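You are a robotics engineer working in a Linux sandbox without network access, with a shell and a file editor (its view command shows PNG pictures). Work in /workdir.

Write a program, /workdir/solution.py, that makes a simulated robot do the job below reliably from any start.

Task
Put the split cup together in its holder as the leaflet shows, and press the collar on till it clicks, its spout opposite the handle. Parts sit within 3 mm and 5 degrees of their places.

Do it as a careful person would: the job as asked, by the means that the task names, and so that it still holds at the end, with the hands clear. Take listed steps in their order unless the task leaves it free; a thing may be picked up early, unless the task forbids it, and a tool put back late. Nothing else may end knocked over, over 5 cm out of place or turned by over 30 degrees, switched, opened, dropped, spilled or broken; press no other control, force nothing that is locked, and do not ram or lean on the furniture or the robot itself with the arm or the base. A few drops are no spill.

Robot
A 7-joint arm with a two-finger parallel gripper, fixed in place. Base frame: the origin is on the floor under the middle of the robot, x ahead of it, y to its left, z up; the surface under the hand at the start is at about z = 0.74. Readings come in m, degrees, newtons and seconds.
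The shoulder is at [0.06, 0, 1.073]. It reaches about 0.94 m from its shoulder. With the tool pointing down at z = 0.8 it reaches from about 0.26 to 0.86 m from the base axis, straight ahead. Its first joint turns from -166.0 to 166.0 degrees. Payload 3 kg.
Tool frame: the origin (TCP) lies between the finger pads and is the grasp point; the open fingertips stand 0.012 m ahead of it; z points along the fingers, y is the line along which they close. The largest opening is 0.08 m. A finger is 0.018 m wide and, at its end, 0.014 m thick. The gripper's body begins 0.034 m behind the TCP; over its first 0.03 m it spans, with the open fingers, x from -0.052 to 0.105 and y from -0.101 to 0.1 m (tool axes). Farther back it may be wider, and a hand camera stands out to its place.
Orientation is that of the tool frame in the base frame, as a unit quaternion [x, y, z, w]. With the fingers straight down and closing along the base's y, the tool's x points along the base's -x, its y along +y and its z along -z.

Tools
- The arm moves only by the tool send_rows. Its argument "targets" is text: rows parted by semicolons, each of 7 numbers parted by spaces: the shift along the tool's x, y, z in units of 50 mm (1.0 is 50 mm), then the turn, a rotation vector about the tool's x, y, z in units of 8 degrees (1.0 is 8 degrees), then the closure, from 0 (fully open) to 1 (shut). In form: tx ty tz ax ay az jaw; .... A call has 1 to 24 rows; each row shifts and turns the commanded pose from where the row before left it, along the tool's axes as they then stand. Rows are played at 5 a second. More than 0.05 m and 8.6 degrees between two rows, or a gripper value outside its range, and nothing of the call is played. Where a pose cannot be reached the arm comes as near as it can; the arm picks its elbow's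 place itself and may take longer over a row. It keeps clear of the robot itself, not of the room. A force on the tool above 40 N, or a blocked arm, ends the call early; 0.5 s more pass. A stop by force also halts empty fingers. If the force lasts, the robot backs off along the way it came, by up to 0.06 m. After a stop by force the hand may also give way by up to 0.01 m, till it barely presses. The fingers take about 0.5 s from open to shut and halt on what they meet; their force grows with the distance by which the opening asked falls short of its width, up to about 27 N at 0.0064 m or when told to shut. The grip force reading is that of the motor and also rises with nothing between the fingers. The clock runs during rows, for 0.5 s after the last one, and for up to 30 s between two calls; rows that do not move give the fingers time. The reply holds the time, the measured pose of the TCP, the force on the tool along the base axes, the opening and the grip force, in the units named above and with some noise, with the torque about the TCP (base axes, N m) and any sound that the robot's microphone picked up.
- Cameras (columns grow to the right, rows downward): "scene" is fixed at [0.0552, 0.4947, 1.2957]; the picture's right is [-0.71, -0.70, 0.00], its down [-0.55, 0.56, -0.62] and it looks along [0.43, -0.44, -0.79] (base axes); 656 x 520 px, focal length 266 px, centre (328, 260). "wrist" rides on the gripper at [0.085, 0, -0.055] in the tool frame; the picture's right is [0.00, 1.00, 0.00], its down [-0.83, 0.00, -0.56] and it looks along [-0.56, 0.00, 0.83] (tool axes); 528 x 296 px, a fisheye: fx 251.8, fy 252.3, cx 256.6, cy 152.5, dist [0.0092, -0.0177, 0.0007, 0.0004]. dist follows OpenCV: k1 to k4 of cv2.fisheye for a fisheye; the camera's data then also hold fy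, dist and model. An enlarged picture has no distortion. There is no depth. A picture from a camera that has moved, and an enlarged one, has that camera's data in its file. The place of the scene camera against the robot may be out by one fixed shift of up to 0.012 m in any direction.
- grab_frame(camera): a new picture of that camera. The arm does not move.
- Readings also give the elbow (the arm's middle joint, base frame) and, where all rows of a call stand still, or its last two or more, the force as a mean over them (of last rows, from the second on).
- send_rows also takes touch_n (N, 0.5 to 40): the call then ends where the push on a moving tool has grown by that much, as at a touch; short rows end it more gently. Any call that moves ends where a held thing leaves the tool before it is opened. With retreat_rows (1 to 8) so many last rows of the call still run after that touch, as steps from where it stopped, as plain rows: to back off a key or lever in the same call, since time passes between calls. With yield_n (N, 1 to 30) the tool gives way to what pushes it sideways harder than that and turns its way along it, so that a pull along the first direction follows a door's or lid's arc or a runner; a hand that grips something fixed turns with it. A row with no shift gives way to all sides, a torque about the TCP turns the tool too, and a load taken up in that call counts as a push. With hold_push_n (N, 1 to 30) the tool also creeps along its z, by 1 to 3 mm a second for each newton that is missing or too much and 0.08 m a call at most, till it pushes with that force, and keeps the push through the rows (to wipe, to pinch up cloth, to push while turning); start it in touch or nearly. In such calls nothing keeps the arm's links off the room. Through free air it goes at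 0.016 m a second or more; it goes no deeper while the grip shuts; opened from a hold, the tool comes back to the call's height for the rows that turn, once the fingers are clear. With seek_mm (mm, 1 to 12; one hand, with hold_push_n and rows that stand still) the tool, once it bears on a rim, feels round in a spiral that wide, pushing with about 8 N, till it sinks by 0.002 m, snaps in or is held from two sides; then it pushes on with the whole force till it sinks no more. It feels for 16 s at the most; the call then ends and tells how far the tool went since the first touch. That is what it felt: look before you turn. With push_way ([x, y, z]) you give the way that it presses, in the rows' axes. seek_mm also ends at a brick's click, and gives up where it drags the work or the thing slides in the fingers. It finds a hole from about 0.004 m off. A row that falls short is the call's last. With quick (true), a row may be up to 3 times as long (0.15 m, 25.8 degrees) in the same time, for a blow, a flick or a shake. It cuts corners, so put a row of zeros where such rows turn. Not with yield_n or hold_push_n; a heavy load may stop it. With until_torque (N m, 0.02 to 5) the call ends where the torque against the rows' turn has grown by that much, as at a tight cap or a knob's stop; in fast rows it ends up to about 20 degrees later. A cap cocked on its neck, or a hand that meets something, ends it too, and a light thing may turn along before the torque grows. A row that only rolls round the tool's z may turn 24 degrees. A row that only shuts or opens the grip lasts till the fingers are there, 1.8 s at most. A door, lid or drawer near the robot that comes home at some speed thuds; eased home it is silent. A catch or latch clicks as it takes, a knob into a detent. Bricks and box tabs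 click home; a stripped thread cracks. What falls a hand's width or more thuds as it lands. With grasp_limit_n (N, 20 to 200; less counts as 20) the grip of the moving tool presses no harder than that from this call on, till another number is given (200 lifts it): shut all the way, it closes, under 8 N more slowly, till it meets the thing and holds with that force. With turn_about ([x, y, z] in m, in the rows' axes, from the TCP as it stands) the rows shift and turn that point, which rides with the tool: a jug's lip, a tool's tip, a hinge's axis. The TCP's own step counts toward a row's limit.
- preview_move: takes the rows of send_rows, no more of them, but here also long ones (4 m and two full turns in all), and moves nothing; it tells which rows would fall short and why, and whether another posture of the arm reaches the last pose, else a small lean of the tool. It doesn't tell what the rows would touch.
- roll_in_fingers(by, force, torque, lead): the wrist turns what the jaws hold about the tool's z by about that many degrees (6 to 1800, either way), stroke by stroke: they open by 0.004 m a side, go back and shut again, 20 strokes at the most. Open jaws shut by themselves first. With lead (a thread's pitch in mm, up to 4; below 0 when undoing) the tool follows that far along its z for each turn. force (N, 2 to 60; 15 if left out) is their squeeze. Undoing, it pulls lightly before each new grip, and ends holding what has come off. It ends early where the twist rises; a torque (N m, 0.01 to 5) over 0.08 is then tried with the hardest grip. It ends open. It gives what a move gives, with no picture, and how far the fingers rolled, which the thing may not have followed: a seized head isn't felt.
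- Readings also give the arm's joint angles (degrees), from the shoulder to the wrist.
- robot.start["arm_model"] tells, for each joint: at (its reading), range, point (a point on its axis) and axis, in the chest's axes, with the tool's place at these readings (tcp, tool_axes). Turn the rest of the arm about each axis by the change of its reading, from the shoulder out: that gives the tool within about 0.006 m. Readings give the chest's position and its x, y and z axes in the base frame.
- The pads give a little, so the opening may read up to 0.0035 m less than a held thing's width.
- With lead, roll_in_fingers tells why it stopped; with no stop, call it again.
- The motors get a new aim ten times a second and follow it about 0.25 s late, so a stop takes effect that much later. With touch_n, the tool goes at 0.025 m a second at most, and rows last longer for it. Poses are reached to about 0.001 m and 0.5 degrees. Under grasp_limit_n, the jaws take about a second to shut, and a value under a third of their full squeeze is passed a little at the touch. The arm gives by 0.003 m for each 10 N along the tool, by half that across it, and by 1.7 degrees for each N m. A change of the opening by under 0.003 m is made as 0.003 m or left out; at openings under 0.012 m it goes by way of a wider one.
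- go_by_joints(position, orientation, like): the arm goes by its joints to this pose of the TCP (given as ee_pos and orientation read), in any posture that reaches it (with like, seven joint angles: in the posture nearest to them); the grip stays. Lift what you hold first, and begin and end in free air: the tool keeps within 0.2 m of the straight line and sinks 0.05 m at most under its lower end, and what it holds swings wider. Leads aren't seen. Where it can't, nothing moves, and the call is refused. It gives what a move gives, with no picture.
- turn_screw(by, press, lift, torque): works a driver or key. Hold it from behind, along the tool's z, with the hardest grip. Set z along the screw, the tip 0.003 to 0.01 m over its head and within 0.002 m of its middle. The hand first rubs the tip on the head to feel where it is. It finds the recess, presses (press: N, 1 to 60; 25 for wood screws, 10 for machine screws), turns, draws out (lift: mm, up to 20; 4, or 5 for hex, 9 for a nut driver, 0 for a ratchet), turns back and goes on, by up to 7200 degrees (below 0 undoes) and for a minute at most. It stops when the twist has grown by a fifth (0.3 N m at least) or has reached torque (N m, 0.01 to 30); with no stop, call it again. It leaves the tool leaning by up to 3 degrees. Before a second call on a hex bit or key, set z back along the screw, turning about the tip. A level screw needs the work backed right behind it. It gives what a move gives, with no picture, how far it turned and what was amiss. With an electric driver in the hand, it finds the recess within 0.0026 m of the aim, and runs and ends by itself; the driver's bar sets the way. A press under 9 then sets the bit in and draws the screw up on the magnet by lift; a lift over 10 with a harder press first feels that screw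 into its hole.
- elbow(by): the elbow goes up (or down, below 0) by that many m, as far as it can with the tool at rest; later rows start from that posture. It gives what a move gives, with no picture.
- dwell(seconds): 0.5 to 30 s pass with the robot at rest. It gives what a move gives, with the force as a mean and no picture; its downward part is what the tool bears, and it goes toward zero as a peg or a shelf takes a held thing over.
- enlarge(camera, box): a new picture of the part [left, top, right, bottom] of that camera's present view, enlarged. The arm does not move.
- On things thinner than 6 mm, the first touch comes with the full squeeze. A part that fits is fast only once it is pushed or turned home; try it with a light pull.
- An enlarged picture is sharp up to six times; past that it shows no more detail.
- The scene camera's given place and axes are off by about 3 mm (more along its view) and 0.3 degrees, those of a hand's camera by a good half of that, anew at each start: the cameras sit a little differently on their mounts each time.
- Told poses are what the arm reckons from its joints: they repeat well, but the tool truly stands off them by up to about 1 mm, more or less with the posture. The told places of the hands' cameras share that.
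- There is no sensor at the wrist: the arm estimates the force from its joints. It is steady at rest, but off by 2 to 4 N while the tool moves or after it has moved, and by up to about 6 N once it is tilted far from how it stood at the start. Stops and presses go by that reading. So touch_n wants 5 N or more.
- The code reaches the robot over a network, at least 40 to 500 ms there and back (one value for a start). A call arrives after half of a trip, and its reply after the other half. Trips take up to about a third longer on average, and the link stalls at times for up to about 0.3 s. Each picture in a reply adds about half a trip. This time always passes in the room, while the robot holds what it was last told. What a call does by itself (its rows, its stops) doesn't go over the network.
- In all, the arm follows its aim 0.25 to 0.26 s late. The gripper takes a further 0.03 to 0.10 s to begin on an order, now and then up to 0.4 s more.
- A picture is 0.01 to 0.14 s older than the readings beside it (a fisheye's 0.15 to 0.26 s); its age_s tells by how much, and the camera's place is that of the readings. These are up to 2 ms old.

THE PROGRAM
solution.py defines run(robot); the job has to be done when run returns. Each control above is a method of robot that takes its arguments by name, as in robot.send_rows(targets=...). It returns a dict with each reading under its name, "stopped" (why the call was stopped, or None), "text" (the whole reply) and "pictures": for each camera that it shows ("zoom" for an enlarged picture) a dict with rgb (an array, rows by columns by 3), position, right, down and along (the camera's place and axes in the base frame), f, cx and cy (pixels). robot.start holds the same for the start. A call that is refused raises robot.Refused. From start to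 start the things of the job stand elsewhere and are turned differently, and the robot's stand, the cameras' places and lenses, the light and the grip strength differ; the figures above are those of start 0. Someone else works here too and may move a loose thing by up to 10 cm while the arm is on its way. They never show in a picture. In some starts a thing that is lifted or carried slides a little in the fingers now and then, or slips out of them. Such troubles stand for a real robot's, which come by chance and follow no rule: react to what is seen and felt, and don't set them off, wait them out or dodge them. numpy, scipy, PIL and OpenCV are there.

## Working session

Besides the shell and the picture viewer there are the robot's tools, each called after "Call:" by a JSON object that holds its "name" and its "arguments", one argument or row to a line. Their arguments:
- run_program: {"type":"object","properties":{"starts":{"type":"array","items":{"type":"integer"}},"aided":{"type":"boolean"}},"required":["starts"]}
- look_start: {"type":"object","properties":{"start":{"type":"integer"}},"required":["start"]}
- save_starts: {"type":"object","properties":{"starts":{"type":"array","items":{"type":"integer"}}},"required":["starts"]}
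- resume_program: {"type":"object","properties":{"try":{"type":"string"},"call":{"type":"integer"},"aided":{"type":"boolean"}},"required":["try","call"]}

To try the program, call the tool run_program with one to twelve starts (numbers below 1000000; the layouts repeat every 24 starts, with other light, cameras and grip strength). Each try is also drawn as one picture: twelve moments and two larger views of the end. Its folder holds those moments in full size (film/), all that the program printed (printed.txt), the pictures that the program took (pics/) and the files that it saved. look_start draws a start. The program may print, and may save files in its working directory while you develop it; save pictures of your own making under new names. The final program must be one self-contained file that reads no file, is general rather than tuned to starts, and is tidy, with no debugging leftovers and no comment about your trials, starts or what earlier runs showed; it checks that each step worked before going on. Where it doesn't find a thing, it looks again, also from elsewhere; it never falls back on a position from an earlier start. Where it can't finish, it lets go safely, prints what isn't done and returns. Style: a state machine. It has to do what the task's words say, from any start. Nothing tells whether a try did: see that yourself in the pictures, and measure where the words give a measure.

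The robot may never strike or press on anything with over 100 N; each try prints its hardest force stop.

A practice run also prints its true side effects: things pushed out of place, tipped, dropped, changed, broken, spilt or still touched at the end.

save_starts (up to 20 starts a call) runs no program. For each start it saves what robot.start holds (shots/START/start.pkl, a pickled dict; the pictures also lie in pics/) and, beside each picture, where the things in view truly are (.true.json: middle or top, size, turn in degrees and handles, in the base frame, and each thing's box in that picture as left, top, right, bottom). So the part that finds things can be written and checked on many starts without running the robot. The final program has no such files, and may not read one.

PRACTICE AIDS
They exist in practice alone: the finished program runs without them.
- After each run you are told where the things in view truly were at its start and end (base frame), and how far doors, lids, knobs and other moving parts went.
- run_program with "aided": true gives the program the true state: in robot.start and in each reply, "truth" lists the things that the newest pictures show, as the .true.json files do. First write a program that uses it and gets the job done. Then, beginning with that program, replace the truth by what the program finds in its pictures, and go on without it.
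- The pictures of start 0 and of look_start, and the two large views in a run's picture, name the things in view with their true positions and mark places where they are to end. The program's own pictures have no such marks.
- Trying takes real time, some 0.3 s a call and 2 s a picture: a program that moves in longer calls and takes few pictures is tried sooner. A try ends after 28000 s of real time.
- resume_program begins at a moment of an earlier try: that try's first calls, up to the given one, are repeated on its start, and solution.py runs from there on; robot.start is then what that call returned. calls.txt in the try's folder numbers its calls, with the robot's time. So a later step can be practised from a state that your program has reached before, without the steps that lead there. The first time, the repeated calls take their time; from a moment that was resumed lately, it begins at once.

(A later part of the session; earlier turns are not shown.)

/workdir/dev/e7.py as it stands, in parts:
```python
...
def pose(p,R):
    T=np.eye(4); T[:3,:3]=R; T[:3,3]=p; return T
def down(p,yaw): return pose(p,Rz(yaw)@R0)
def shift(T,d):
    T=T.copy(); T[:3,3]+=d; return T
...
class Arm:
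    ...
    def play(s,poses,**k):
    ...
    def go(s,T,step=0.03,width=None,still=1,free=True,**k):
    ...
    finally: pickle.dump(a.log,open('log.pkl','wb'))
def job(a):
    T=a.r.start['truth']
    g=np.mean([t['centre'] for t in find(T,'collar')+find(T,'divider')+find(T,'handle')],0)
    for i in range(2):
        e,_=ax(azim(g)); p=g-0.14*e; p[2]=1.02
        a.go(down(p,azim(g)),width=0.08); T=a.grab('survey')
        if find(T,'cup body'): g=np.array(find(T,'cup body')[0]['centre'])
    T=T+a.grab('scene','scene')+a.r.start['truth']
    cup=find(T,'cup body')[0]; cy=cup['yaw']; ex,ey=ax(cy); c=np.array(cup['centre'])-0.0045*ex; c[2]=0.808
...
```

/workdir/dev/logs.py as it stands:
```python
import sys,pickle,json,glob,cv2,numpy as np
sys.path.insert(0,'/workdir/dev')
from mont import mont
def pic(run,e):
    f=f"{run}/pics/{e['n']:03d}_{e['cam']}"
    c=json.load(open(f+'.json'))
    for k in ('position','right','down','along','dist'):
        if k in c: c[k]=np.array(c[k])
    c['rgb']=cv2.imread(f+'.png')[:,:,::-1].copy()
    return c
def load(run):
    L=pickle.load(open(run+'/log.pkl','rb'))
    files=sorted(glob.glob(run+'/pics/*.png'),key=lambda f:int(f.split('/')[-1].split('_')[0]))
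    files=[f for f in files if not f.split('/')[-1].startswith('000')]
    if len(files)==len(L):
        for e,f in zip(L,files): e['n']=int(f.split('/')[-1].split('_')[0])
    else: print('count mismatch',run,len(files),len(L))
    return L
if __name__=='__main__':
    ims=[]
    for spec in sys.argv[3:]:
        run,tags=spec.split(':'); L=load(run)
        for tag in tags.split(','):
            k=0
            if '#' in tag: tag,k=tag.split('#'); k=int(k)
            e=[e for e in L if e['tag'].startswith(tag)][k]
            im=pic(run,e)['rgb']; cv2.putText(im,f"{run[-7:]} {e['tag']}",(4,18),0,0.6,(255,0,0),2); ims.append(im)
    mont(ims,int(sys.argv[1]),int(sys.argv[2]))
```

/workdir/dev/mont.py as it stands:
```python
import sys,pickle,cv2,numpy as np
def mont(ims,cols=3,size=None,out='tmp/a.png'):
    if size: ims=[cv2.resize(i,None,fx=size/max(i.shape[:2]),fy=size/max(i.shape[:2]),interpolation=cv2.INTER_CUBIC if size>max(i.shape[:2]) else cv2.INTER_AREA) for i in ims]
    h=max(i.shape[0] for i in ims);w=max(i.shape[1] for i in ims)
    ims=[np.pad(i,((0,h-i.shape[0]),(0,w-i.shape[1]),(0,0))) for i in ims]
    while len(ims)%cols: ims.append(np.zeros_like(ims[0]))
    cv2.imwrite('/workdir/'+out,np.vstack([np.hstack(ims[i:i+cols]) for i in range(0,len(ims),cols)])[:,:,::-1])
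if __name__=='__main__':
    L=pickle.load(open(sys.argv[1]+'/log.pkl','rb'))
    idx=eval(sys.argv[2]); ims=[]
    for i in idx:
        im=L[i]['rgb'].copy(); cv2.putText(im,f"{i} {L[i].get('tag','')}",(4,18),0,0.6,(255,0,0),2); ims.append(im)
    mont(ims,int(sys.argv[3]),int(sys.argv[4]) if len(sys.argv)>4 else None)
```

```bash
cd /workdir; for s in 1 4 5 6 7 8; do echo == $s; grep -v -E "settle|done.*, 0\)|LAYOUT" runs/012_start$s/out.txt | cut -c1-200; done; grep settle runs/012_start{1,6}/out.txt | cut -d: -f2
```

```text
== 1
SLID lift long divider [-1.2  0.2 16. ] tilt 3 h 63 w 0.002 t 28.2
OFF [0.204 0.803 0.828] [-0.3 -0.2  3.5] [78.8, 71.4, 2.6, 40.0, -2.7, 64.7, -98.9] [1.8, -3.4, 5.3]
JAM short divider 14.6 7.249999999999999
  grasp handle 180 [0.075 0.   ] [0.331 0.603 0.77 ]
SLID grip handle [ 0.7 -2.1  0. ] tilt 1 h 32 w 0.0133 t 145.9
SLID above handle [-2.   0.6  0.4] tilt 4 h 34 w 0.0133 t 157.1
    sank -2.1 [0.9, -1.5, -1.8]
    done ([0.294, 0.799, 0.763], 90)
MOVED collar [0.383, 0.771, 0.752] -176.0 [0.387, 0.77, 0.752] -175.0
  grasp collar -60 [0.048 0.027] [0.338 0.738 0.766]
SLID grip collar [1.3 3.4 0.1] tilt 0 h 24 w 0.0031 t 182.8
SLID lift collar [-0.8  0.2  8.1] tilt 2 h 30 w 0.0027 t 186.2
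STOP 190.7 stopped in row 18: the held thing left the tool; the commanded pose is now the measured one
LOST collar at [0.2805 0.7901 0.8788] w 0.0 [([0.249, 0.845, 0.787], -68.0, 45, [0.718, 0.857])]
  press 0.5 [-1.2, -14.1, 24.8]
== 4
ELBOW [24.4, 0.6, 65.3, 126.2, -0.8, 53.7, 0.5] 0
ELBOW [22.1, 10.3, 57.4, 119.2, -10.4, 55.6, 7.1] 0
ELBOW [40.7, 45.6, 46.0, 93.8, -37.6, 57.0, 9.1] 12
ELBOW [33.1, 53.4, 58.0, 92.6, -49.6, 62.9, -75.2] 102
ELBOW [70.2, 71.5, 51.4, 48.8, -49.8, 76.2, -73.3] 88
ELBOW [71.3, 75.9, 49.0, 47.9, -50.5, 71.8, -73.4] 88
OFF [0.024 0.79  0.794] [0.5 2.4 1.8] [71.8, 78.2, 47.9, 47.3, -50.9, 68.8, -73.4] [0.5, -3.8, 5.1]
ELBOW [71.8, 78.2, 47.9, 47.3, -50.9, 68.8, -73.4] 88
ELBOW [71.7, 76.2, 48.3, 47.3, -49.7, 71.7, -73.8] 88
ELBOW [70.0, 71.6, 52.5, 48.5, -50.5, 77.1, -73.3] 88
ELBOW [36.7, 56.9, 56.4, 86.5, -50.5, 64.6, -76.2] 102
ELBOW [37.4, 58.6, 54.7, 86.4, -51.6, 62.8, -76.0] 102
ELBOW [37.4, 58.5, 54.8, 86.5, -51.6, 62.7, -75.9] 102
ELBOW [37.6, 58.6, 54.7, 86.3, -51.6, 62.8, -75.9] 102
ELBOW [38.9, 61.0, 52.5, 85.7, -52.9, 60.6, -75.5] 102
ELBOW [36.6, 56.9, 56.7, 86.3, -50.8, 64.9, -76.3] 102
ELBOW [45.5, 52.9, 58.6, 97.4, -51.6, 60.8, -59.0] 88
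ELBOW [47.8, 58.1, 54.7, 96.5, -56.0, 57.0, -57.2] 88
ELBOW [49.3, 60.4, 52.4, 95.5, -57.6, 55.0, -56.7] 88
ELBOW [48.1, 57.9, 54.1, 96.6, -55.8, 56.5, -57.3] 88
ELBOW [44.8, 53.1, 59.7, 97.3, -52.0, 61.7, -58.9] 88
ELBOW [39.6, 59.2, 56.0, 81.5, -51.4, 66.5, -76.8] 102
ELBOW [40.3, 61.1, 54.6, 81.3, -52.1, 64.7, -76.6] 102
ELBOW [40.3, 61.2, 54.6, 81.1, -52.1, 64.8, -76.7] 102
ELBOW [40.2, 61.0, 54.6, 81.3, -52.0, 64.8, -76.6] 102
ELBOW [41.4, 63.4, 52.6, 80.8, -53.3, 62.4, -76.3] 102
ELBOW [39.8, 58.4, 55.3, 81.7, -50.0, 66.1, -77.3] 102
ELBOW [55.1, 61.1, 56.0, 78.5, -51.9, 67.5, -63.9] 88
ELBOW [57.1, 65.4, 52.4, 77.7, -54.0, 63.0, -63.3] 88
ELBOW [58.1, 67.6, 50.7, 76.8, -54.9, 61.0, -63.2] 88
ELBOW [57.3, 65.3, 51.8, 77.8, -53.6, 62.6, -63.5] 88
ELBOW [55.1, 60.4, 56.1, 78.5, -51.3, 67.8, -64.1] 88
ELBOW [33.8, 54.8, 57.2, 91.5, -50.7, 62.8, -75.0] 102
ELBOW [34.7, 56.4, 55.5, 91.5, -51.9, 61.0, -74.6] 102
ELBOW [34.8, 56.6, 55.4, 91.3, -52.0, 61.0, -74.6] 102
ELBOW [34.6, 56.4, 55.5, 91.5, -51.9, 60.9, -74.7] 102
ELBOW [36.0, 58.8, 53.2, 91.1, -53.5, 58.6, -74.0] 102
ELBOW [33.3, 54.8, 57.9, 91.7, -51.0, 63.2, -74.9] 102
ELBOW [61.9, 64.6, 52.8, 66.8, -50.0, 70.5, -67.9] 88
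ELBOW [62.5, 69.8, 51.6, 66.0, -53.3, 66.8, -67.1] 88
ELBOW [63.5, 72.2, 50.0, 64.8, -53.9, 64.9, -67.2] 88
ELBOW [62.8, 69.7, 50.9, 66.0, -52.8, 66.3, -67.2] 88
ELBOW [61.0, 65.2, 54.9, 66.6, -51.6, 71.7, -67.4] 88
ELBOW [42.6, 61.2, 55.0, 76.1, -50.8, 68.0, -78.2] 101
ELBOW [43.2, 62.9, 53.6, 76.1, -51.7, 66.1, -78.0] 101
ELBOW [43.4, 63.1, 53.5, 75.8, -51.7, 66.1, -78.0] 101
ELBOW [43.2, 62.8, 53.6, 76.3, -51.7, 66.0, -77.9] 101
ELBOW [44.2, 65.1, 51.7, 75.8, -52.7, 63.6, -77.6] 101
ELBOW [43.0, 60.3, 54.1, 76.3, -49.6, 67.6, -78.6] 101
ELBOW [49.7, 56.8, 57.5, 89.0, -51.7, 63.7, -61.2] 88
ELBOW [52.1, 61.1, 53.2, 88.3, -54.4, 59.2, -60.2] 88
ELBOW [53.3, 63.4, 51.2, 87.4, -55.7, 57.3, -59.9] 88
ELBOW [51.9, 61.8, 53.6, 88.1, -55.2, 59.4, -60.0] 88
ELBOW [49.8, 56.0, 57.4, 89.0, -50.8, 64.0, -61.5] 88
ELBOW [30.7, 53.0, 58.5, 96.3, -51.1, 61.3, -74.0] 102
ELBOW [31.7, 54.6, 56.6, 96.3, -52.5, 59.4, -73.3] 102
ELBOW [31.9, 54.7, 56.6, 96.1, -52.5, 59.5, -73.4] 102
ELBOW [31.9, 54.7, 56.6, 95.9, -52.4, 59.6, -73.5] 102
ELBOW [33.3, 57.1, 54.0, 95.6, -54.2, 57.1, -72.8] 102
ELBOW [30.6, 53.0, 58.7, 96.1, -51.1, 61.6, -74.0] 102
ELBOW [29.4, 50.2, 61.0, 95.9, -48.5, 64.2, -75.2] 102
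ELBOW [0.9, 8.9, 82.9, 142.7, -14.7, 36.8, 10.5] 0
  grasp handle 180 [0.075 0.   ] [0.105 0.519 0.77 ]
ELBOW [17.4, 22.5, 67.6, 131.3, -30.5, 44.1, -3.4] 25
ELBOW [31.3, 32.5, 50.7, 130.2, -44.4, 36.6, 5.3] 25
ELBOW [34.8, 36.6, 46.4, 128.7, -49.4, 34.7, 8.6] 25
ELBOW [24.5, 26.7, 59.3, 131.2, -36.5, 40.5, 0.3] 25
ELBOW [34.5, 58.9, 54.4, 80.7, -49.7, 66.0, -83.7] 108
ELBOW [36.2, 62.6, 51.3, 80.1, -51.7, 62.1, -83.0] 108
ELBOW [36.1, 62.5, 51.3, 80.3, -51.7, 62.0, -83.0] 108
ELBOW [36.1, 62.5, 51.3, 80.3, -51.7, 62.0, -83.0] 108
ELBOW [36.4, 62.8, 51.0, 79.9, -51.6, 62.0, -83.1] 108
    sank -2.3 [-0.3, -2.2, 1.8]
ELBOW [34.9, 58.2, 53.4, 81.0, -48.7, 65.3, -84.0] 108
    done ([0.284, 0.688, 0.804], 14)
ELBOW [34.3, 55.1, 55.2, 80.5, -46.3, 68.4, -84.9] 108
ELBOW [12.9, 13.9, 59.5, 134.3, -18.9, 39.8, 13.6] 0
  grasp collar -20 [-0.019 -0.052] [0.21  0.485 0.766]
    sank 0.1 [0.4, -0.4, -0.3]
HEARD snap 202.9
  press 1.4 [0.0, -8.3, 22.9]
== 5
ELBOW [48.4, 0.9, 48.9, 150.3, -1.5, 29.2, -81.2] 82
ELBOW [49.1, 8.7, 46.4, 144.3, -12.6, 30.3, -73.7] 83
ELBOW [48.8, 7.5, 47.0, 144.3, -10.6, 31.2, -75.1] 83
  grasp handle 180 [0.075 0.   ] [0.2   0.479 0.776]
ELBOW [26.9, 37.9, 50.5, 111.7, -39.2, 49.1, -81.0] 106
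ELBOW [29.9, 42.1, 46.5, 111.2, -43.1, 45.7, -79.2] 106
ELBOW [29.9, 42.0, 46.5, 111.2, -43.0, 45.7, -79.2] 106
ELBOW [30.0, 42.2, 46.5, 111.0, -43.0, 45.8, -79.2] 106
    sank 30.4 [-0.7, 0.8, -0.1]
ELBOW [27.4, 37.8, 50.2, 111.6, -38.8, 49.0, -81.7] 106
    done ([0.232, 0.588, 0.782], 2)
ELBOW [24.7, 34.0, 53.7, 111.5, -35.0, 52.3, -83.8] 106
  grasp collar -230 [-0.042 -0.035] [0.357 0.543 0.766]
ELBOW [15.3, 33.6, 50.6, 109.8, -32.7, 52.2, -92.0] 113
SLID grip collar [-29.1 -76.4   0. ] tilt 0 h 24 w 0.0 t 164.3
ELBOW [18.1, 36.9, 46.7, 110.2, -35.7, 48.5, -90.2] 113
SLID lift collar [ -0.3   0.3 114.7] tilt 0 h 24 w 0.0 t 167.2
ELBOW [37.9, 25.4, 46.4, 125.5, -28.7, 39.8, -25.8] 45
SLID above collar [  84.1 -124.3   -0.5] tilt 0 h 24 w 0.0 t 170.1
ELBOW [43.7, 15.7, 57.7, 126.4, -18.4, 46.7, -16.8] 30
ELBOW [43.6, 15.8, 57.7, 126.1, -18.4, 46.9, -16.9] 30
ELBOW [43.6, 15.7, 57.7, 126.3, -18.4, 46.8, -16.9] 30
ELBOW [48.2, 21.6, 52.2, 127.0, -25.6, 42.4, -12.0] 30
    sank 41.0 [-0.9, 0.6, -0.1]
ELBOW [51.2, 25.2, 48.6, 127.0, -29.9, 39.9, -9.2] 30
  press 0.8 [-3.8, -10.5, 34.4]
== 6
  grasp handle 180 [0.075 0.   ] [0.739 0.201 0.77 ]
    sank 30.3 [-0.3, 2.0, 0.8]
    done ([0.721, 0.393, 0.782], 2)
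  grasp collar -90 [0.055 0.   ] [0.746 0.296 0.766]
SLID above collar [-1.4  0.6  1.3] tilt 0 h 25 w 0.003 t 164.4
    sank 7.2 [0.2, -0.3, 3.6]
HEARD snap 187.6
  press 1.3 [-7.5, -8.3, 23.6]
== 7
  grasp handle 180 [0.075 0.   ] [0.42  0.153 0.77 ]
    sank 30.7 [0.0, -1.3, 0.0]
    done ([0.579, 0.251, 0.782], 2)
  grasp collar 220 [-0.035  0.042] [0.534 0.115 0.766]
SLID grip collar [ 0.4 -2.  -0. ] tilt 0 h 24 w 0.0031 t 173.7
ELBOW [-14.5, 37.7, 54.9, 115.7, -41.9, 48.6, -110.2] 138
ELBOW [-11.0, 41.7, 50.1, 115.1, -46.0, 45.2, -107.9] 138
ELBOW [-11.0, 41.7, 50.1, 115.1, -46.0, 45.2, -107.9] 138
ELBOW [-11.1, 41.6, 50.1, 115.4, -46.0, 45.1, -107.8] 138
ELBOW [-10.8, 43.3, 49.7, 114.9, -48.0, 44.8, -106.6] 138
    sank 6.9 [-0.5, -1.3, 1.0]
ELBOW [-14.9, 37.8, 55.3, 116.0, -42.3, 48.6, -109.8] 137
HEARD snap 207.3
  press 1.3 [-5.3, -2.5, 21.2]
== 8
MOVED medium divider [-0.017, 0.707, 0.775] -4.0 [-0.015, 0.717, 0.775] -4.0
MOVED medium divider [-0.012, 0.771, 0.775] -4.0 [-0.011, 0.782, 0.775] -4.0
MOVED short divider [-0.009, 0.803, 0.775] -4.0 [-0.008, 0.816, 0.775] -4.0
MOVED short divider [-0.014, 0.739, 0.775] -4.0 [-0.013, 0.758, 0.775] -4.0
  grasp handle 180 [0.075 0.   ] [0.351 0.599 0.77 ]
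    sank 30.0 [-0.2, -1.0, 1.4]
    done ([0.232, 0.737, 0.782], 2)
  grasp collar -200 [-0.019 -0.052] [0.323 0.672 0.766]
    sank 7.6 [0.7, -4.1, 3.5]
HEARD snap 179.0
  press 1.5 [-0.5, -12.9, 24.7]
    settle [[0.24, 0.59], [-0.16, -0.01]] rot [-0.   -0.11 -0.34]
    settle [[-0.74, 0.93], [0.06, 0.23], [1.06, -0.17]] rot [ 0.13 -0.22 -0.46]
    settle [[0.67, 1.0], [-0.33, -0.6], [0.57, 0.4]] rot [-0.11  0.   -0.23]
    settle [[-0.43, 0.17], [-0.33, 0.17], [0.47, -0.23]] rot [-0.26 -0.21 -0.36]
    settle [[0.04, 0.19]] rot [-0.34 -0.11 -0.34]
    settle [[0.1, 0.12]] rot [-0.54 -0.03 -0.35]
    settle [[-0.09, -0.75], [-0.59, 0.65], [0.71, -0.25]] rot [ 0.02 -0.26 -0.18]
    settle [[-0.3, -0.25], [-0.2, -0.35], [0.5, 0.45]] rot [ 0.32 -0.13 -0.18]
    settle [[1.02, -0.13], [-0.38, 0.77], [-0.08, -0.33]] rot [ 0.15  0.06 -0.13]
    settle [[-0.32, -0.67], [0.08, 0.73], [-0.02, -0.47]] rot [-0.19 -0.17 -0.03]
    settle [[0.75, 0.52], [-0.25, 0.12], [-0.15, 0.22]] rot [ 0.04  0.11 -0.03]
    settle [[0.01, 0.37], [0.11, 0.57], [-0.37, -1.08]] rot [-0.04 -0.11 -0.03]
    settle [[0.71, 0.36], [-0.29, -0.04], [-0.29, -0.04]] rot [-0.11 -0.04  0.03]
```

```bash
cd /workdir && python3 - <<'E'
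s=open('dev/e7.py').read()
s=s[:s.index('def job(a):')]
open('dev/base7.py','w').write(s)
E
cat > dev/e8.py <<'E'
def job(a):
    f=lambda v:' '.join('%5.2f'%x for x in v)
    def err(T): return f((a.p-T[:3,3])*1000)+' | '+f(Rot.from_matrix(a.R@T[:3,:3].T).as_rotvec(degrees=True))
    T=down([0.62,0.36,0.90],135)
    a.go(shift(T,0.05*Z),free=False)
    print('same approach')
    for i in range(3):
        a.go(shift(T,0.008*Z),free=False,still=0); a.go(T,free=False); print(err(T))
    print('still'); 
    for i in range(2): a.play([a.aim]*5); print(err(T))
    print('x steps')
    for x in (0.1,0.2,0.3,0.5,0.8,1.2,1.0,0.8,0.5,0.2,-0.2):
        U=shift(T,[x/1000,0,0]); a.go(U,free=False); print(x,err(U))
    print('shifted w/ approach')
    for d in ((0.5,0),(0,0.5),(-0.5,0),(0,-0.5),(0,0)):
        U=shift(T,[d[0]/1000,d[1]/1000,0]); a.play([shift(U,0.006*Z),shift(U,0.003*Z),U,U]); print(d,err(U))
    print('descend')
    for z in (1,2,3,5,8,12,20):
        U=shift(T,-z/1000*Z); a.go(U,free=False); print(z,err(U))
    print('wiggle')
    for d in ((0.5,0),(0,0.5),(-0.5,0),(0,-0.5),(0,0)):
        U=shift(T,[d[0]/1000,d[1]/1000,0]); V=U@pose([0.002,0.002,-0.004],Rot.from_rotvec([0.5,0.5,1],degrees=True).as_matrix()); a.play([V,V,U,U]); print(d,err(U))
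E
cat dev/base7.py dev/e8.py > solution.py
```

```text
(no output)
```

Call:
{"name": "run_program", "arguments": {
  "starts": [2]
}}

```text
start 2: the program ran to its end; ended at 44 s after 37 calls; force stops 0; side effects: none; picture: runs/013_start2/film.png
truly, at the start (base frame, m): short divider middle [0.521, 0.583, 0.775], turned -17.0 degrees; medium divider middle [0.492, 0.491, 0.775], turned -17.0 degrees; long divider middle [0.53, 0.613, 0.775], turned -17.0 degrees; medium divider middle [0.511, 0.552, 0.775], turned -17.0 degrees; short divider middle [0.502, 0.522, 0.775], turned -17.0 degrees; slide-in handle middle [0.617, 0.28, 0.756], turned 173.0 degrees; spout collar middle [0.788, 0.325, 0.752], turned -160.0 degrees; split cup body middle [0.669, 0.444, 0.777], turned -45.0 degrees; slotted block middle [0.511, 0.552, 0.751], turned -17.0 degrees
truly, at the end (base frame, m): short divider middle [0.521, 0.583, 0.775], turned -17.0 degrees; medium divider middle [0.492, 0.491, 0.775], turned -17.0 degrees; long divider middle [0.53, 0.613, 0.775], turned -17.0 degrees; medium divider middle [0.511, 0.552, 0.775], turned -17.0 degrees; short divider middle [0.502, 0.522, 0.775], turned -17.0 degrees; slide-in handle middle [0.617, 0.28, 0.756], turned 173.0 degrees; spout collar middle [0.788, 0.325, 0.752], turned -160.0 degrees; split cup body middle [0.669, 0.444, 0.777], turned -45.0 degrees; slotted block middle [0.511, 0.552, 0.751], turned -17.0 degrees; split cup leaflet middle [0.852, 0.645, 0.873], turned -62.0 degrees
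same approach
 0.00 -0.10  0.10 |  0.21 -0.09 -0.13
 0.10 -0.30  0.50 |  0.21 -0.09 -0.13
 0.10  0.00  0.80 |  0.21 -0.09 -0.13
still
 0.00  0.00  0.80 |  0.21 -0.09 -0.13
 0.00  0.00  0.80 |  0.21 -0.09 -0.13
x steps
0.1 -0.10  0.00  0.80 |  0.21 -0.09 -0.13
0.2 -0.20  0.00  0.80 |  0.21 -0.09 -0.13
0.3  0.70  0.30  0.60 |  0.21 -0.09 -0.13
0.5  0.50  0.30  0.80 |  0.21 -0.09 -0.13
0.8  0.20  0.30  0.70 |  0.21 -0.09 -0.13
1.2 -0.20  0.30  0.70 |  0.21 -0.09 -0.13
1.0  0.00  0.30  0.70 |  0.21 -0.09 -0.13
0.8  0.20  0.30  0.70 |  0.21 -0.09 -0.13
0.5  0.50  0.30  0.70 |  0.21 -0.09 -0.13
0.2  0.80  0.30  0.70 |  0.21 -0.09 -0.13
-0.2  0.20 -0.20  0.60 |  0.21 -0.09 -0.13
shifted w/ approach
(0.5, 0)  0.30  0.40  0.30 |  0.21 -0.09 -0.13
(0, 0.5)  0.80 -0.20  0.80 |  0.21 -0.09 -0.13
(-0.5, 0)  0.10  0.20  0.40 |  0.21 -0.09 -0.13
(0, -0.5)  0.10 -0.40  0.50 |  0.21 -0.09 -0.13
(0, 0)  0.40  0.30  0.20 |  0.21 -0.09 -0.13
descend
1  0.50  0.20  0.20 |  0.21 -0.09 -0.13
2  0.30  0.20  0.20 |  0.21 -0.09 -0.13
3  0.40  0.20  0.10 |  0.21 -0.09 -0.13
5  0.40  0.20  0.00 |  0.21 -0.09 -0.13
8  0.30  0.30  0.60 |  0.21 -0.09 -0.13
12  0.50  0.20  0.10 |  0.21 -0.09 -0.13
20  0.60  0.50  0.30 |  0.21 -0.09 -0.13
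wiggle
(0.5, 0)  0.40  0.30  0.80 |  0.21 -0.09 -0.13
(0, 0.5)  0.60  0.10  0.60 |  0.17 -0.19 -0.13
(-0.5, 0) -0.10  0.20  0.40 |  0.17 -0.19 -0.18
(0, -0.5) -0.10 -0.60  1.10 |  0.17 -0.19 -0.03
(0, 0)  0.00  0.10  0.70 |  0.19  0.17 -0.18
```

```bash
cd /workdir
sed -i "/ELBOW/d" dev/e7.py dev/base7.py; cp dev/e7.py solution.py
```

```text
(no output)
```

Call:
{"name": "run_program", "arguments": {
  "starts": [9,10,11,12,13,14,15,16],
  "aided": true
}}

```text
start 9: the program ran to its end; ended at 199 s after 161 calls; force stops 0; side effects: none; picture: runs/014_start9/film.png
truly, at the start (base frame, m): short divider middle [0.549, 0.558, 0.775], turned -80.0 degrees; medium divider middle [0.454, 0.542, 0.775], turned -80.0 degrees; long divider middle [0.58, 0.564, 0.775], turned -80.0 degrees; medium divider middle [0.517, 0.553, 0.775], turned -80.0 degrees; short divider middle [0.486, 0.547, 0.775], turned -80.0 degrees; slide-in handle middle [0.495, 0.366, 0.756], turned 91.0 degrees; spout collar middle [0.663, 0.202, 0.752], turned -26.0 degrees; pouring strainer middle [0.235, 0.581, 0.757], turned -45.0 degrees; slotted block middle [0.517, 0.553, 0.751], turned -80.0 degrees; drip tray middle [0.359, 0.705, 0.747], turned -45.0 degrees
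truly, at the end (base frame, m): short divider middle [0.656, 0.436, 0.779], turned -45.0 degrees; medium divider middle [0.644, 0.423, 0.779], turned -45.0 degrees; long divider middle [0.631, 0.411, 0.779], turned -45.0 degrees; medium divider middle [0.62, 0.399, 0.779], turned -45.0 degrees; short divider middle [0.608, 0.387, 0.779], turned -45.0 degrees; slide-in handle middle [0.686, 0.357, 0.782], turned -45.0 degrees; spout collar middle [0.629, 0.414, 0.812], turned -46.0 degrees; split cup body middle [0.634, 0.408, 0.777], turned -45.0 degrees; slotted block middle [0.518, 0.553, 0.751], turned -80.0 degrees; split cup leaflet middle [0.83, 0.575, 0.873], turned -35.0 degrees; drip tray middle [0.359, 0.705, 0.747], turned -45.0 degrees

start 10: the program ran to its end; ended at 217 s after 164 calls; force stops 0; side effects: none; picture: runs/014_start10/film.png
truly, at the start (base frame, m): short divider middle [0.092, 0.677, 0.775], turned 3.0 degrees; medium divider middle [0.096, 0.581, 0.775], turned 3.0 degrees; long divider middle [0.09, 0.708, 0.775], turned 3.0 degrees; medium divider middle [0.093, 0.645, 0.775], turned 3.0 degrees; short divider middle [0.095, 0.613, 0.775], turned 3.0 degrees; slide-in handle middle [0.405, 0.606, 0.756], turned -99.0 degrees; spout collar middle [0.437, 0.707, 0.752], turned 180.0 degrees; slotted block middle [0.093, 0.645, 0.751], turned 3.0 degrees; pouring strainer middle [-0.145, 0.577, 0.757], turned 0.0 degrees; split cup body middle [0.259, 0.737, 0.777], turned 0.0 degrees
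truly, at the end (base frame, m): short divider middle [0.256, 0.771, 0.779], turned 0.0 degrees; medium divider middle [0.254, 0.755, 0.779], turned 0.0 degrees; long divider middle [0.255, 0.738, 0.779], turned 0.0 degrees; medium divider middle [0.255, 0.721, 0.779], turned 0.0 degrees; short divider middle [0.255, 0.704, 0.779], turned 0.0 degrees; slide-in handle middle [0.332, 0.738, 0.782], turned 0.0 degrees; spout collar middle [0.251, 0.737, 0.812], turned 1.0 degrees; split cup body middle [0.259, 0.738, 0.777], turned 0.0 degrees; split cup leaflet middle [0.226, 0.955, 0.873], turned 12.0 degrees; slotted block middle [0.093, 0.645, 0.751], turned 3.0 degrees; drip tray middle [-0.145, 0.752, 0.747], turned 0.0 degrees

start 11: the program ran to its end; ended at 212 s after 164 calls; force stops 0; side effects: none; picture: runs/014_start11/film.png
truly, at the start (base frame, m): short divider middle [0.345, 0.526, 0.775], turned -10.0 degrees; medium divider middle [0.329, 0.431, 0.775], turned -10.0 degrees; long divider middle [0.351, 0.557, 0.775], turned -10.0 degrees; medium divider middle [0.34, 0.494, 0.775], turned -10.0 degrees; short divider middle [0.335, 0.463, 0.775], turned -10.0 degrees; slide-in handle middle [0.571, 0.271, 0.756], turned -83.0 degrees; spout collar middle [0.688, 0.353, 0.752], turned 135.0 degrees; split cup body middle [0.528, 0.444, 0.777], turned -45.0 degrees; slotted block middle [0.34, 0.494, 0.751], turned -10.0 degrees
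truly, at the end (base frame, m): short divider middle [0.549, 0.471, 0.779], turned -45.0 degrees; medium divider middle [0.537, 0.459, 0.779], turned -45.0 degrees; long divider middle [0.525, 0.447, 0.779], turned -45.0 degrees; medium divider middle [0.513, 0.435, 0.779], turned -45.0 degrees; short divider middle [0.501, 0.423, 0.779], turned -45.0 degrees; slide-in handle middle [0.58, 0.393, 0.782], turned -45.0 degrees; spout collar middle [0.522, 0.45, 0.812], turned -45.0 degrees; split cup body middle [0.528, 0.444, 0.777], turned -45.0 degrees; slotted block middle [0.34, 0.495, 0.751], turned -10.0 degrees; split cup leaflet middle [0.75, 0.63, 0.873], turned -55.0 degrees; drip tray middle [0.253, 0.74, 0.747], turned -45.0 degrees

start 12: the program ran to its end; ended at 209 s after 161 calls; force stops 0; side effects: none; picture: runs/014_start12/film.png
truly, at the start (base frame, m): short divider middle [0.118, 0.65, 0.775], turned 2.0 degrees; medium divider middle [0.121, 0.554, 0.775], turned 2.0 degrees; long divider middle [0.117, 0.682, 0.775], turned 2.0 degrees; medium divider middle [0.119, 0.618, 0.775], turned 2.0 degrees; short divider middle [0.12, 0.586, 0.775], turned 2.0 degrees; slide-in handle middle [0.286, 0.488, 0.756], turned 20.0 degrees; spout collar middle [0.442, 0.605, 0.752], turned -4.0 degrees; slotted block middle [0.119, 0.618, 0.751], turned 2.0 degrees; split cup body middle [0.259, 0.637, 0.777], turned 0.0 degrees; pouring strainer middle [-0.145, 0.477, 0.757], turned 0.0 degrees
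truly, at the end (base frame, m): short divider middle [0.255, 0.671, 0.779], turned 0.0 degrees; medium divider middle [0.254, 0.654, 0.779], turned 0.0 degrees; long divider middle [0.255, 0.638, 0.779], turned 0.0 degrees; medium divider middle [0.255, 0.62, 0.779], turned 0.0 degrees; short divider middle [0.255, 0.604, 0.779], turned 0.0 degrees; slide-in handle middle [0.332, 0.638, 0.782], turned 0.0 degrees; spout collar middle [0.251, 0.637, 0.812], turned 0.0 degrees; split cup body middle [0.259, 0.637, 0.777], turned 0.0 degrees; slotted block middle [0.119, 0.619, 0.751], turned 2.0 degrees; split cup leaflet middle [0.225, 0.908, 0.873], turned 13.0 degrees; drip tray middle [-0.145, 0.652, 0.747], turned 0.0 degrees

start 13: the program ran to its end; ended at 189 s after 162 calls; force stops 0; side effects: none; picture: runs/014_start13/film.png
truly, at the start (base frame, m): short divider middle [0.046, 0.707, 0.775], turned -35.0 degrees; medium divider middle [-0.009, 0.629, 0.775], turned -35.0 degrees; long divider middle [0.064, 0.734, 0.775], turned -35.0 degrees; medium divider middle [0.027, 0.681, 0.775], turned -35.0 degrees; short divider middle [0.009, 0.655, 0.775], turned -35.0 degrees; slide-in handle middle [0.373, 0.599, 0.756], turned 9.0 degrees; spout collar middle [0.38, 0.712, 0.752], turned -2.0 degrees; slotted block middle [0.027, 0.681, 0.751], turned -35.0 degrees; pouring strainer middle [-0.195, 0.577, 0.757], turned 0.0 degrees
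truly, at the end (base frame, m): short divider middle [0.205, 0.772, 0.779], turned 0.0 degrees; medium divider middle [0.205, 0.754, 0.779], turned 0.0 degrees; long divider middle [0.205, 0.738, 0.779], turned 0.0 degrees; medium divider middle [0.204, 0.721, 0.779], turned 0.0 degrees; short divider middle [0.205, 0.703, 0.779], turned 0.0 degrees; slide-in handle middle [0.428, 0.566, 0.756], turned 10.0 degrees; spout collar middle [0.201, 0.737, 0.812], turned 1.0 degrees; split cup body middle [0.209, 0.737, 0.777], turned 0.0 degrees; slotted block middle [0.027, 0.681, 0.751], turned -35.0 degrees; split cup leaflet middle [0.163, 0.996, 0.873], turned 5.0 degrees; drip tray middle [-0.195, 0.752, 0.747], turned 0.0 degrees

start 14: the program ran to its end; ended at 186 s after 162 calls; force stops 0; side effects: none; picture: runs/014_start14/film.png
truly, at the start (base frame, m): short divider middle [0.413, 0.507, 0.775], turned -35.0 degrees; medium divider middle [0.359, 0.428, 0.775], turned -35.0 degrees; long divider middle [0.432, 0.533, 0.775], turned -35.0 degrees; medium divider middle [0.395, 0.481, 0.775], turned -35.0 degrees; short divider middle [0.377, 0.454, 0.775], turned -35.0 degrees; slide-in handle middle [0.341, 0.303, 0.756], turned -21.0 degrees; spout collar middle [0.614, 0.205, 0.752], turned 178.0 degrees; split cup body middle [0.528, 0.373, 0.777], turned -45.0 degrees; slotted block middle [0.395, 0.481, 0.751], turned -35.0 degrees
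truly, at the end (base frame, m): short divider middle [0.549, 0.4, 0.779], turned -45.0 degrees; medium divider middle [0.537, 0.389, 0.779], turned -45.0 degrees; long divider middle [0.526, 0.376, 0.779], turned -45.0 degrees; medium divider middle [0.514, 0.364, 0.779], turned -45.0 degrees; short divider middle [0.502, 0.352, 0.779], turned -45.0 degrees; slide-in handle middle [0.58, 0.322, 0.782], turned -45.0 degrees; spout collar middle [0.522, 0.379, 0.812], turned -45.0 degrees; split cup body middle [0.528, 0.373, 0.777], turned -45.0 degrees; slotted block middle [0.395, 0.48, 0.751], turned -35.0 degrees; split cup leaflet middle [0.703, 0.573, 0.873], turned -50.0 degrees; drip tray middle [0.253, 0.67, 0.747], turned -45.0 degrees

start 15: the program ran to its end; ended at 180 s after 158 calls; force stops 0; side effects: none; picture: runs/014_start15/film.png
truly, at the start (base frame, m): short divider middle [0.532, 0.595, 0.775], turned -8.0 degrees; medium divider middle [0.52, 0.5, 0.775], turned -8.0 degrees; long divider middle [0.536, 0.627, 0.775], turned -8.0 degrees; medium divider middle [0.528, 0.564, 0.775], turned -8.0 degrees; short divider middle [0.524, 0.532, 0.775], turned -8.0 degrees; slide-in handle middle [0.705, 0.483, 0.756], turned 159.0 degrees; spout collar middle [0.682, 0.2, 0.752], turned -39.0 degrees; split cup body middle [0.634, 0.408, 0.777], turned -45.0 degrees
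truly, at the end (base frame, m): short divider middle [0.655, 0.435, 0.779], turned -45.0 degrees; medium divider middle [0.642, 0.424, 0.779], turned -45.0 degrees; long divider middle [0.631, 0.411, 0.779], turned -45.0 degrees; medium divider middle [0.619, 0.4, 0.779], turned -45.0 degrees; short divider middle [0.607, 0.388, 0.779], turned -45.0 degrees; slide-in handle middle [0.685, 0.357, 0.782], turned -45.0 degrees; spout collar middle [0.68, 0.2, 0.752], turned -39.0 degrees; split cup body middle [0.634, 0.409, 0.777], turned -45.0 degrees; slotted block middle [0.528, 0.564, 0.751], turned -8.0 degrees; split cup leaflet middle [0.828, 0.57, 0.873], turned -42.0 degrees; drip tray middle [0.359, 0.705, 0.747], turned -45.0 degrees

start 16: the program ran to its end; ended at 228 s after 160 calls; force stops 0; side effects: none; picture: runs/014_start16/film.png
truly, at the start (base frame, m): short divider middle [0.797, 0.129, 0.775], turned -96.0 degrees; medium divider middle [0.702, 0.139, 0.775], turned -96.0 degrees; long divider middle [0.829, 0.125, 0.775], turned -96.0 degrees; medium divider middle [0.765, 0.132, 0.775], turned -96.0 degrees; short divider middle [0.733, 0.135, 0.775], turned -96.0 degrees; slide-in handle middle [0.603, 0.112, 0.756], turned 52.0 degrees; spout collar middle [0.883, -0.226, 0.752], turned 66.0 degrees; pouring strainer middle [0.627, 0.345, 0.757], turned -90.0 degrees
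truly, at the end (base frame, m): short divider middle [0.821, -0.054, 0.779], turned -90.0 degrees; medium divider middle [0.804, -0.055, 0.779], turned -90.0 degrees; long divider middle [0.788, -0.055, 0.779], turned -90.0 degrees; medium divider middle [0.771, -0.056, 0.779], turned -90.0 degrees; short divider middle [0.753, -0.054, 0.779], turned -90.0 degrees; slide-in handle middle [0.788, -0.132, 0.782], turned -90.0 degrees; spout collar middle [0.788, -0.051, 0.812], turned -90.0 degrees; split cup body middle [0.788, -0.059, 0.777], turned -90.0 degrees; slotted block middle [0.765, 0.132, 0.751], turned -96.0 degrees; split cup leaflet middle [1.085, -0.062, 0.873], turned -93.0 degrees; drip tray middle [0.802, 0.345, 0.747], turned -90.0 degrees
```

Call:
{"name": "run_program", "arguments": {
  "starts": [17,18,19,20,21,22,23],
  "aided": true
}}

```text
start 17: the program ran to its end; ended at 203 s after 162 calls; force stops 0; side effects: none; picture: runs/015_start17/film.png
truly, at the start (base frame, m): short divider middle [0.375, 0.523, 0.775], turned -46.0 degrees; medium divider middle [0.306, 0.456, 0.775], turned -46.0 degrees; long divider middle [0.398, 0.545, 0.775], turned -46.0 degrees; medium divider middle [0.352, 0.501, 0.775], turned -46.0 degrees; short divider middle [0.329, 0.478, 0.775], turned -46.0 degrees; slide-in handle middle [0.539, 0.519, 0.756], turned 96.0 degrees; spout collar middle [0.606, 0.3, 0.752], turned -104.0 degrees; pouring strainer middle [0.093, 0.581, 0.757], turned -45.0 degrees; slotted block middle [0.352, 0.501, 0.751], turned -46.0 degrees
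truly, at the end (base frame, m): short divider middle [0.513, 0.435, 0.779], turned -45.0 degrees; medium divider middle [0.501, 0.423, 0.779], turned -45.0 degrees; long divider middle [0.489, 0.411, 0.779], turned -45.0 degrees; medium divider middle [0.477, 0.4, 0.779], turned -45.0 degrees; short divider middle [0.465, 0.388, 0.779], turned -45.0 degrees; slide-in handle middle [0.543, 0.356, 0.782], turned -45.0 degrees; spout collar middle [0.486, 0.414, 0.812], turned -44.0 degrees; split cup body middle [0.492, 0.408, 0.777], turned -45.0 degrees; slotted block middle [0.352, 0.5, 0.751], turned -46.0 degrees; split cup leaflet middle [0.7, 0.62, 0.873], turned -37.0 degrees; drip tray middle [0.217, 0.705, 0.747], turned -45.0 degrees

start 18: the program ran to its end; ended at 191 s after 163 calls; force stops 0; side effects: none; picture: runs/015_start18/film.png
truly, at the start (base frame, m): short divider middle [0.428, 0.51, 0.775], turned -15.0 degrees; medium divider middle [0.404, 0.417, 0.775], turned -15.0 degrees; long divider middle [0.437, 0.541, 0.775], turned -15.0 degrees; medium divider middle [0.42, 0.479, 0.775], turned -15.0 degrees; short divider middle [0.412, 0.448, 0.775], turned -15.0 degrees; slide-in handle middle [0.501, 0.218, 0.756], turned 145.0 degrees; spout collar middle [0.728, 0.251, 0.752], turned -94.0 degrees; slotted block middle [0.42, 0.479, 0.751], turned -15.0 degrees; split cup body middle [0.598, 0.373, 0.777], turned -45.0 degrees; pouring strainer middle [0.199, 0.546, 0.757], turned -45.0 degrees
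truly, at the end (base frame, m): short divider middle [0.62, 0.401, 0.779], turned -45.0 degrees; medium divider middle [0.608, 0.388, 0.779], turned -45.0 degrees; long divider middle [0.595, 0.377, 0.779], turned -45.0 degrees; medium divider middle [0.583, 0.365, 0.779], turned -45.0 degrees; short divider middle [0.572, 0.353, 0.779], turned -45.0 degrees; slide-in handle middle [0.651, 0.323, 0.782], turned -45.0 degrees; spout collar middle [0.593, 0.379, 0.812], turned -45.0 degrees; split cup body middle [0.599, 0.374, 0.777], turned -45.0 degrees; slotted block middle [0.42, 0.479, 0.751], turned -15.0 degrees; split cup leaflet middle [0.807, 0.531, 0.873], turned -39.0 degrees; drip tray middle [0.323, 0.67, 0.747], turned -45.0 degrees

start 19: the program ran to its end; ended at 210 s after 162 calls; force stops 0; side effects: none; picture: runs/015_start19/film.png
truly, at the start (base frame, m): short divider middle [0.435, 0.555, 0.775], turned -34.0 degrees; medium divider middle [0.382, 0.475, 0.775], turned -34.0 degrees; long divider middle [0.452, 0.582, 0.775], turned -34.0 degrees; medium divider middle [0.417, 0.529, 0.775], turned -34.0 degrees; short divider middle [0.399, 0.502, 0.775], turned -34.0 degrees; slide-in handle middle [0.528, 0.128, 0.756], turned -60.0 degrees; spout collar middle [0.672, 0.242, 0.752], turned 77.0 degrees; split cup body middle [0.528, 0.373, 0.777], turned -45.0 degrees
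truly, at the end (base frame, m): short divider middle [0.549, 0.401, 0.779], turned -45.0 degrees; medium divider middle [0.537, 0.388, 0.779], turned -45.0 degrees; long divider middle [0.525, 0.376, 0.779], turned -45.0 degrees; medium divider middle [0.513, 0.365, 0.779], turned -45.0 degrees; short divider middle [0.5, 0.353, 0.779], turned -45.0 degrees; slide-in handle middle [0.579, 0.322, 0.782], turned -45.0 degrees; spout collar middle [0.522, 0.379, 0.812], turned -45.0 degrees; split cup body middle [0.528, 0.373, 0.777], turned -45.0 degrees; slotted block middle [0.417, 0.529, 0.751], turned -34.0 degrees; split cup leaflet middle [0.71, 0.588, 0.873], turned -38.0 degrees; drip tray middle [0.252, 0.67, 0.747], turned -45.0 degrees

start 20: the program ran to its end; ended at 215 s after 162 calls; force stops 0; side effects: none; picture: runs/015_start20/film.png
truly, at the start (base frame, m): short divider middle [-0.006, 0.709, 0.775], turned 6.0 degrees; medium divider middle [0.005, 0.613, 0.775], turned 6.0 degrees; long divider middle [-0.01, 0.741, 0.775], turned 6.0 degrees; medium divider middle [-0.003, 0.677, 0.775], turned 6.0 degrees; short divider middle [0.001, 0.645, 0.775], turned 6.0 degrees; slide-in handle middle [0.183, 0.516, 0.756], turned 23.0 degrees; spout collar middle [0.323, 0.69, 0.752], turned 166.0 degrees; split cup body middle [0.159, 0.687, 0.777], turned 0.0 degrees
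truly, at the end (base frame, m): short divider middle [0.154, 0.722, 0.779], turned 1.0 degrees; medium divider middle [0.155, 0.704, 0.779], turned 1.0 degrees; long divider middle [0.155, 0.688, 0.779], turned 1.0 degrees; medium divider middle [0.155, 0.671, 0.779], turned 1.0 degrees; short divider middle [0.156, 0.654, 0.779], turned 1.0 degrees; slide-in handle middle [0.232, 0.688, 0.782], turned 1.0 degrees; spout collar middle [0.151, 0.688, 0.812], turned -1.0 degrees; split cup body middle [0.159, 0.688, 0.777], turned 1.0 degrees; slotted block middle [-0.003, 0.677, 0.751], turned 6.0 degrees; split cup leaflet middle [0.172, 0.963, 0.873], turned 14.0 degrees; drip tray middle [-0.245, 0.702, 0.747], turned 0.0 degrees

start 21: the program ran to its end; ended at 263 s after 163 calls; force stops 0; side effects: none; picture: runs/015_start21/film.png
truly, at the start (base frame, m): short divider middle [0.403, 0.579, 0.775], turned -43.0 degrees; medium divider middle [0.337, 0.51, 0.775], turned -43.0 degrees; long divider middle [0.425, 0.603, 0.775], turned -43.0 degrees; medium divider middle [0.381, 0.556, 0.775], turned -43.0 degrees; short divider middle [0.359, 0.533, 0.775], turned -43.0 degrees; slide-in handle middle [0.375, 0.36, 0.756], turned -123.0 degrees; spout collar middle [0.66, 0.295, 0.752], turned -150.0 degrees; pouring strainer middle [0.093, 0.581, 0.757], turned -45.0 degrees
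truly, at the end (base frame, m): short divider middle [0.514, 0.434, 0.779], turned -45.0 degrees; medium divider middle [0.501, 0.423, 0.779], turned -45.0 degrees; long divider middle [0.489, 0.412, 0.779], turned -45.0 degrees; medium divider middle [0.477, 0.399, 0.779], turned -45.0 degrees; short divider middle [0.465, 0.387, 0.779], turned -45.0 degrees; slide-in handle middle [0.543, 0.357, 0.782], turned -45.0 degrees; spout collar middle [0.486, 0.414, 0.812], turned -44.0 degrees; split cup body middle [0.492, 0.408, 0.777], turned -45.0 degrees; slotted block middle [0.381, 0.556, 0.751], turned -43.0 degrees; split cup leaflet middle [0.675, 0.604, 0.873], turned -53.0 degrees; drip tray middle [0.217, 0.705, 0.747], turned -45.0 degrees

start 22: the program ran to its end; ended at 222 s after 157 calls; force stops 0; side effects: none; picture: runs/015_start22/film.png
truly, at the start (base frame, m): short divider middle [0.382, 0.447, 0.775], turned -21.0 degrees; medium divider middle [0.349, 0.357, 0.775], turned -21.0 degrees; long divider middle [0.394, 0.477, 0.775], turned -21.0 degrees; medium divider middle [0.371, 0.417, 0.775], turned -21.0 degrees; short divider middle [0.36, 0.387, 0.775], turned -21.0 degrees; slide-in handle middle [0.468, 0.209, 0.756], turned -5.0 degrees; spout collar middle [0.633, 0.244, 0.752], turned 60.0 degrees; pouring strainer middle [0.129, 0.546, 0.757], turned -45.0 degrees; slotted block middle [0.371, 0.417, 0.751], turned -21.0 degrees
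truly, at the end (base frame, m): short divider middle [0.549, 0.4, 0.779], turned -45.0 degrees; medium divider middle [0.437, 0.347, 0.756], turned -78.0 degrees; long divider middle [0.525, 0.376, 0.779], turned -45.0 degrees; medium divider middle [0.514, 0.364, 0.779], turned -45.0 degrees; short divider middle [0.501, 0.353, 0.779], turned -45.0 degrees; slide-in handle middle [0.58, 0.322, 0.782], turned -45.0 degrees; spout collar middle [0.522, 0.379, 0.812], turned -46.0 degrees; split cup body middle [0.528, 0.373, 0.777], turned -45.0 degrees; slotted block middle [0.371, 0.417, 0.751], turned -21.0 degrees; split cup leaflet middle [0.744, 0.549, 0.873], turned -31.0 degrees; drip tray middle [0.253, 0.67, 0.747], turned -45.0 degrees

start 23: the program ran to its end; ended at 203 s after 164 calls; force stops 0; side effects: none; picture: runs/015_start23/film.png
truly, at the start (base frame, m): short divider middle [0.019, 0.709, 0.775], turned 29.0 degrees; medium divider middle [0.065, 0.624, 0.775], turned 29.0 degrees; long divider middle [0.004, 0.737, 0.775], turned 29.0 degrees; medium divider middle [0.035, 0.681, 0.775], turned 29.0 degrees; short divider middle [0.05, 0.653, 0.775], turned 29.0 degrees; slide-in handle middle [0.393, 0.503, 0.756], turned -64.0 degrees; spout collar middle [0.376, 0.697, 0.752], turned -161.0 degrees; split cup body middle [0.209, 0.637, 0.777], turned 0.0 degrees; slotted block middle [0.035, 0.681, 0.751], turned 29.0 degrees
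truly, at the end (base frame, m): short divider middle [0.206, 0.671, 0.779], turned 0.0 degrees; medium divider middle [0.205, 0.654, 0.779], turned 0.0 degrees; long divider middle [0.205, 0.637, 0.779], turned 0.0 degrees; medium divider middle [0.206, 0.62, 0.779], turned 0.0 degrees; short divider middle [0.206, 0.603, 0.779], turned 0.0 degrees; slide-in handle middle [0.282, 0.637, 0.782], turned 0.0 degrees; spout collar middle [0.201, 0.637, 0.812], turned 1.0 degrees; split cup body middle [0.21, 0.637, 0.777], turned 0.0 degrees; slotted block middle [0.035, 0.68, 0.751], turned 29.0 degrees; split cup leaflet middle [0.184, 0.934, 0.873], turned -5.0 degrees; drip tray middle [-0.195, 0.652, 0.747], turned 0.0 degrees
```

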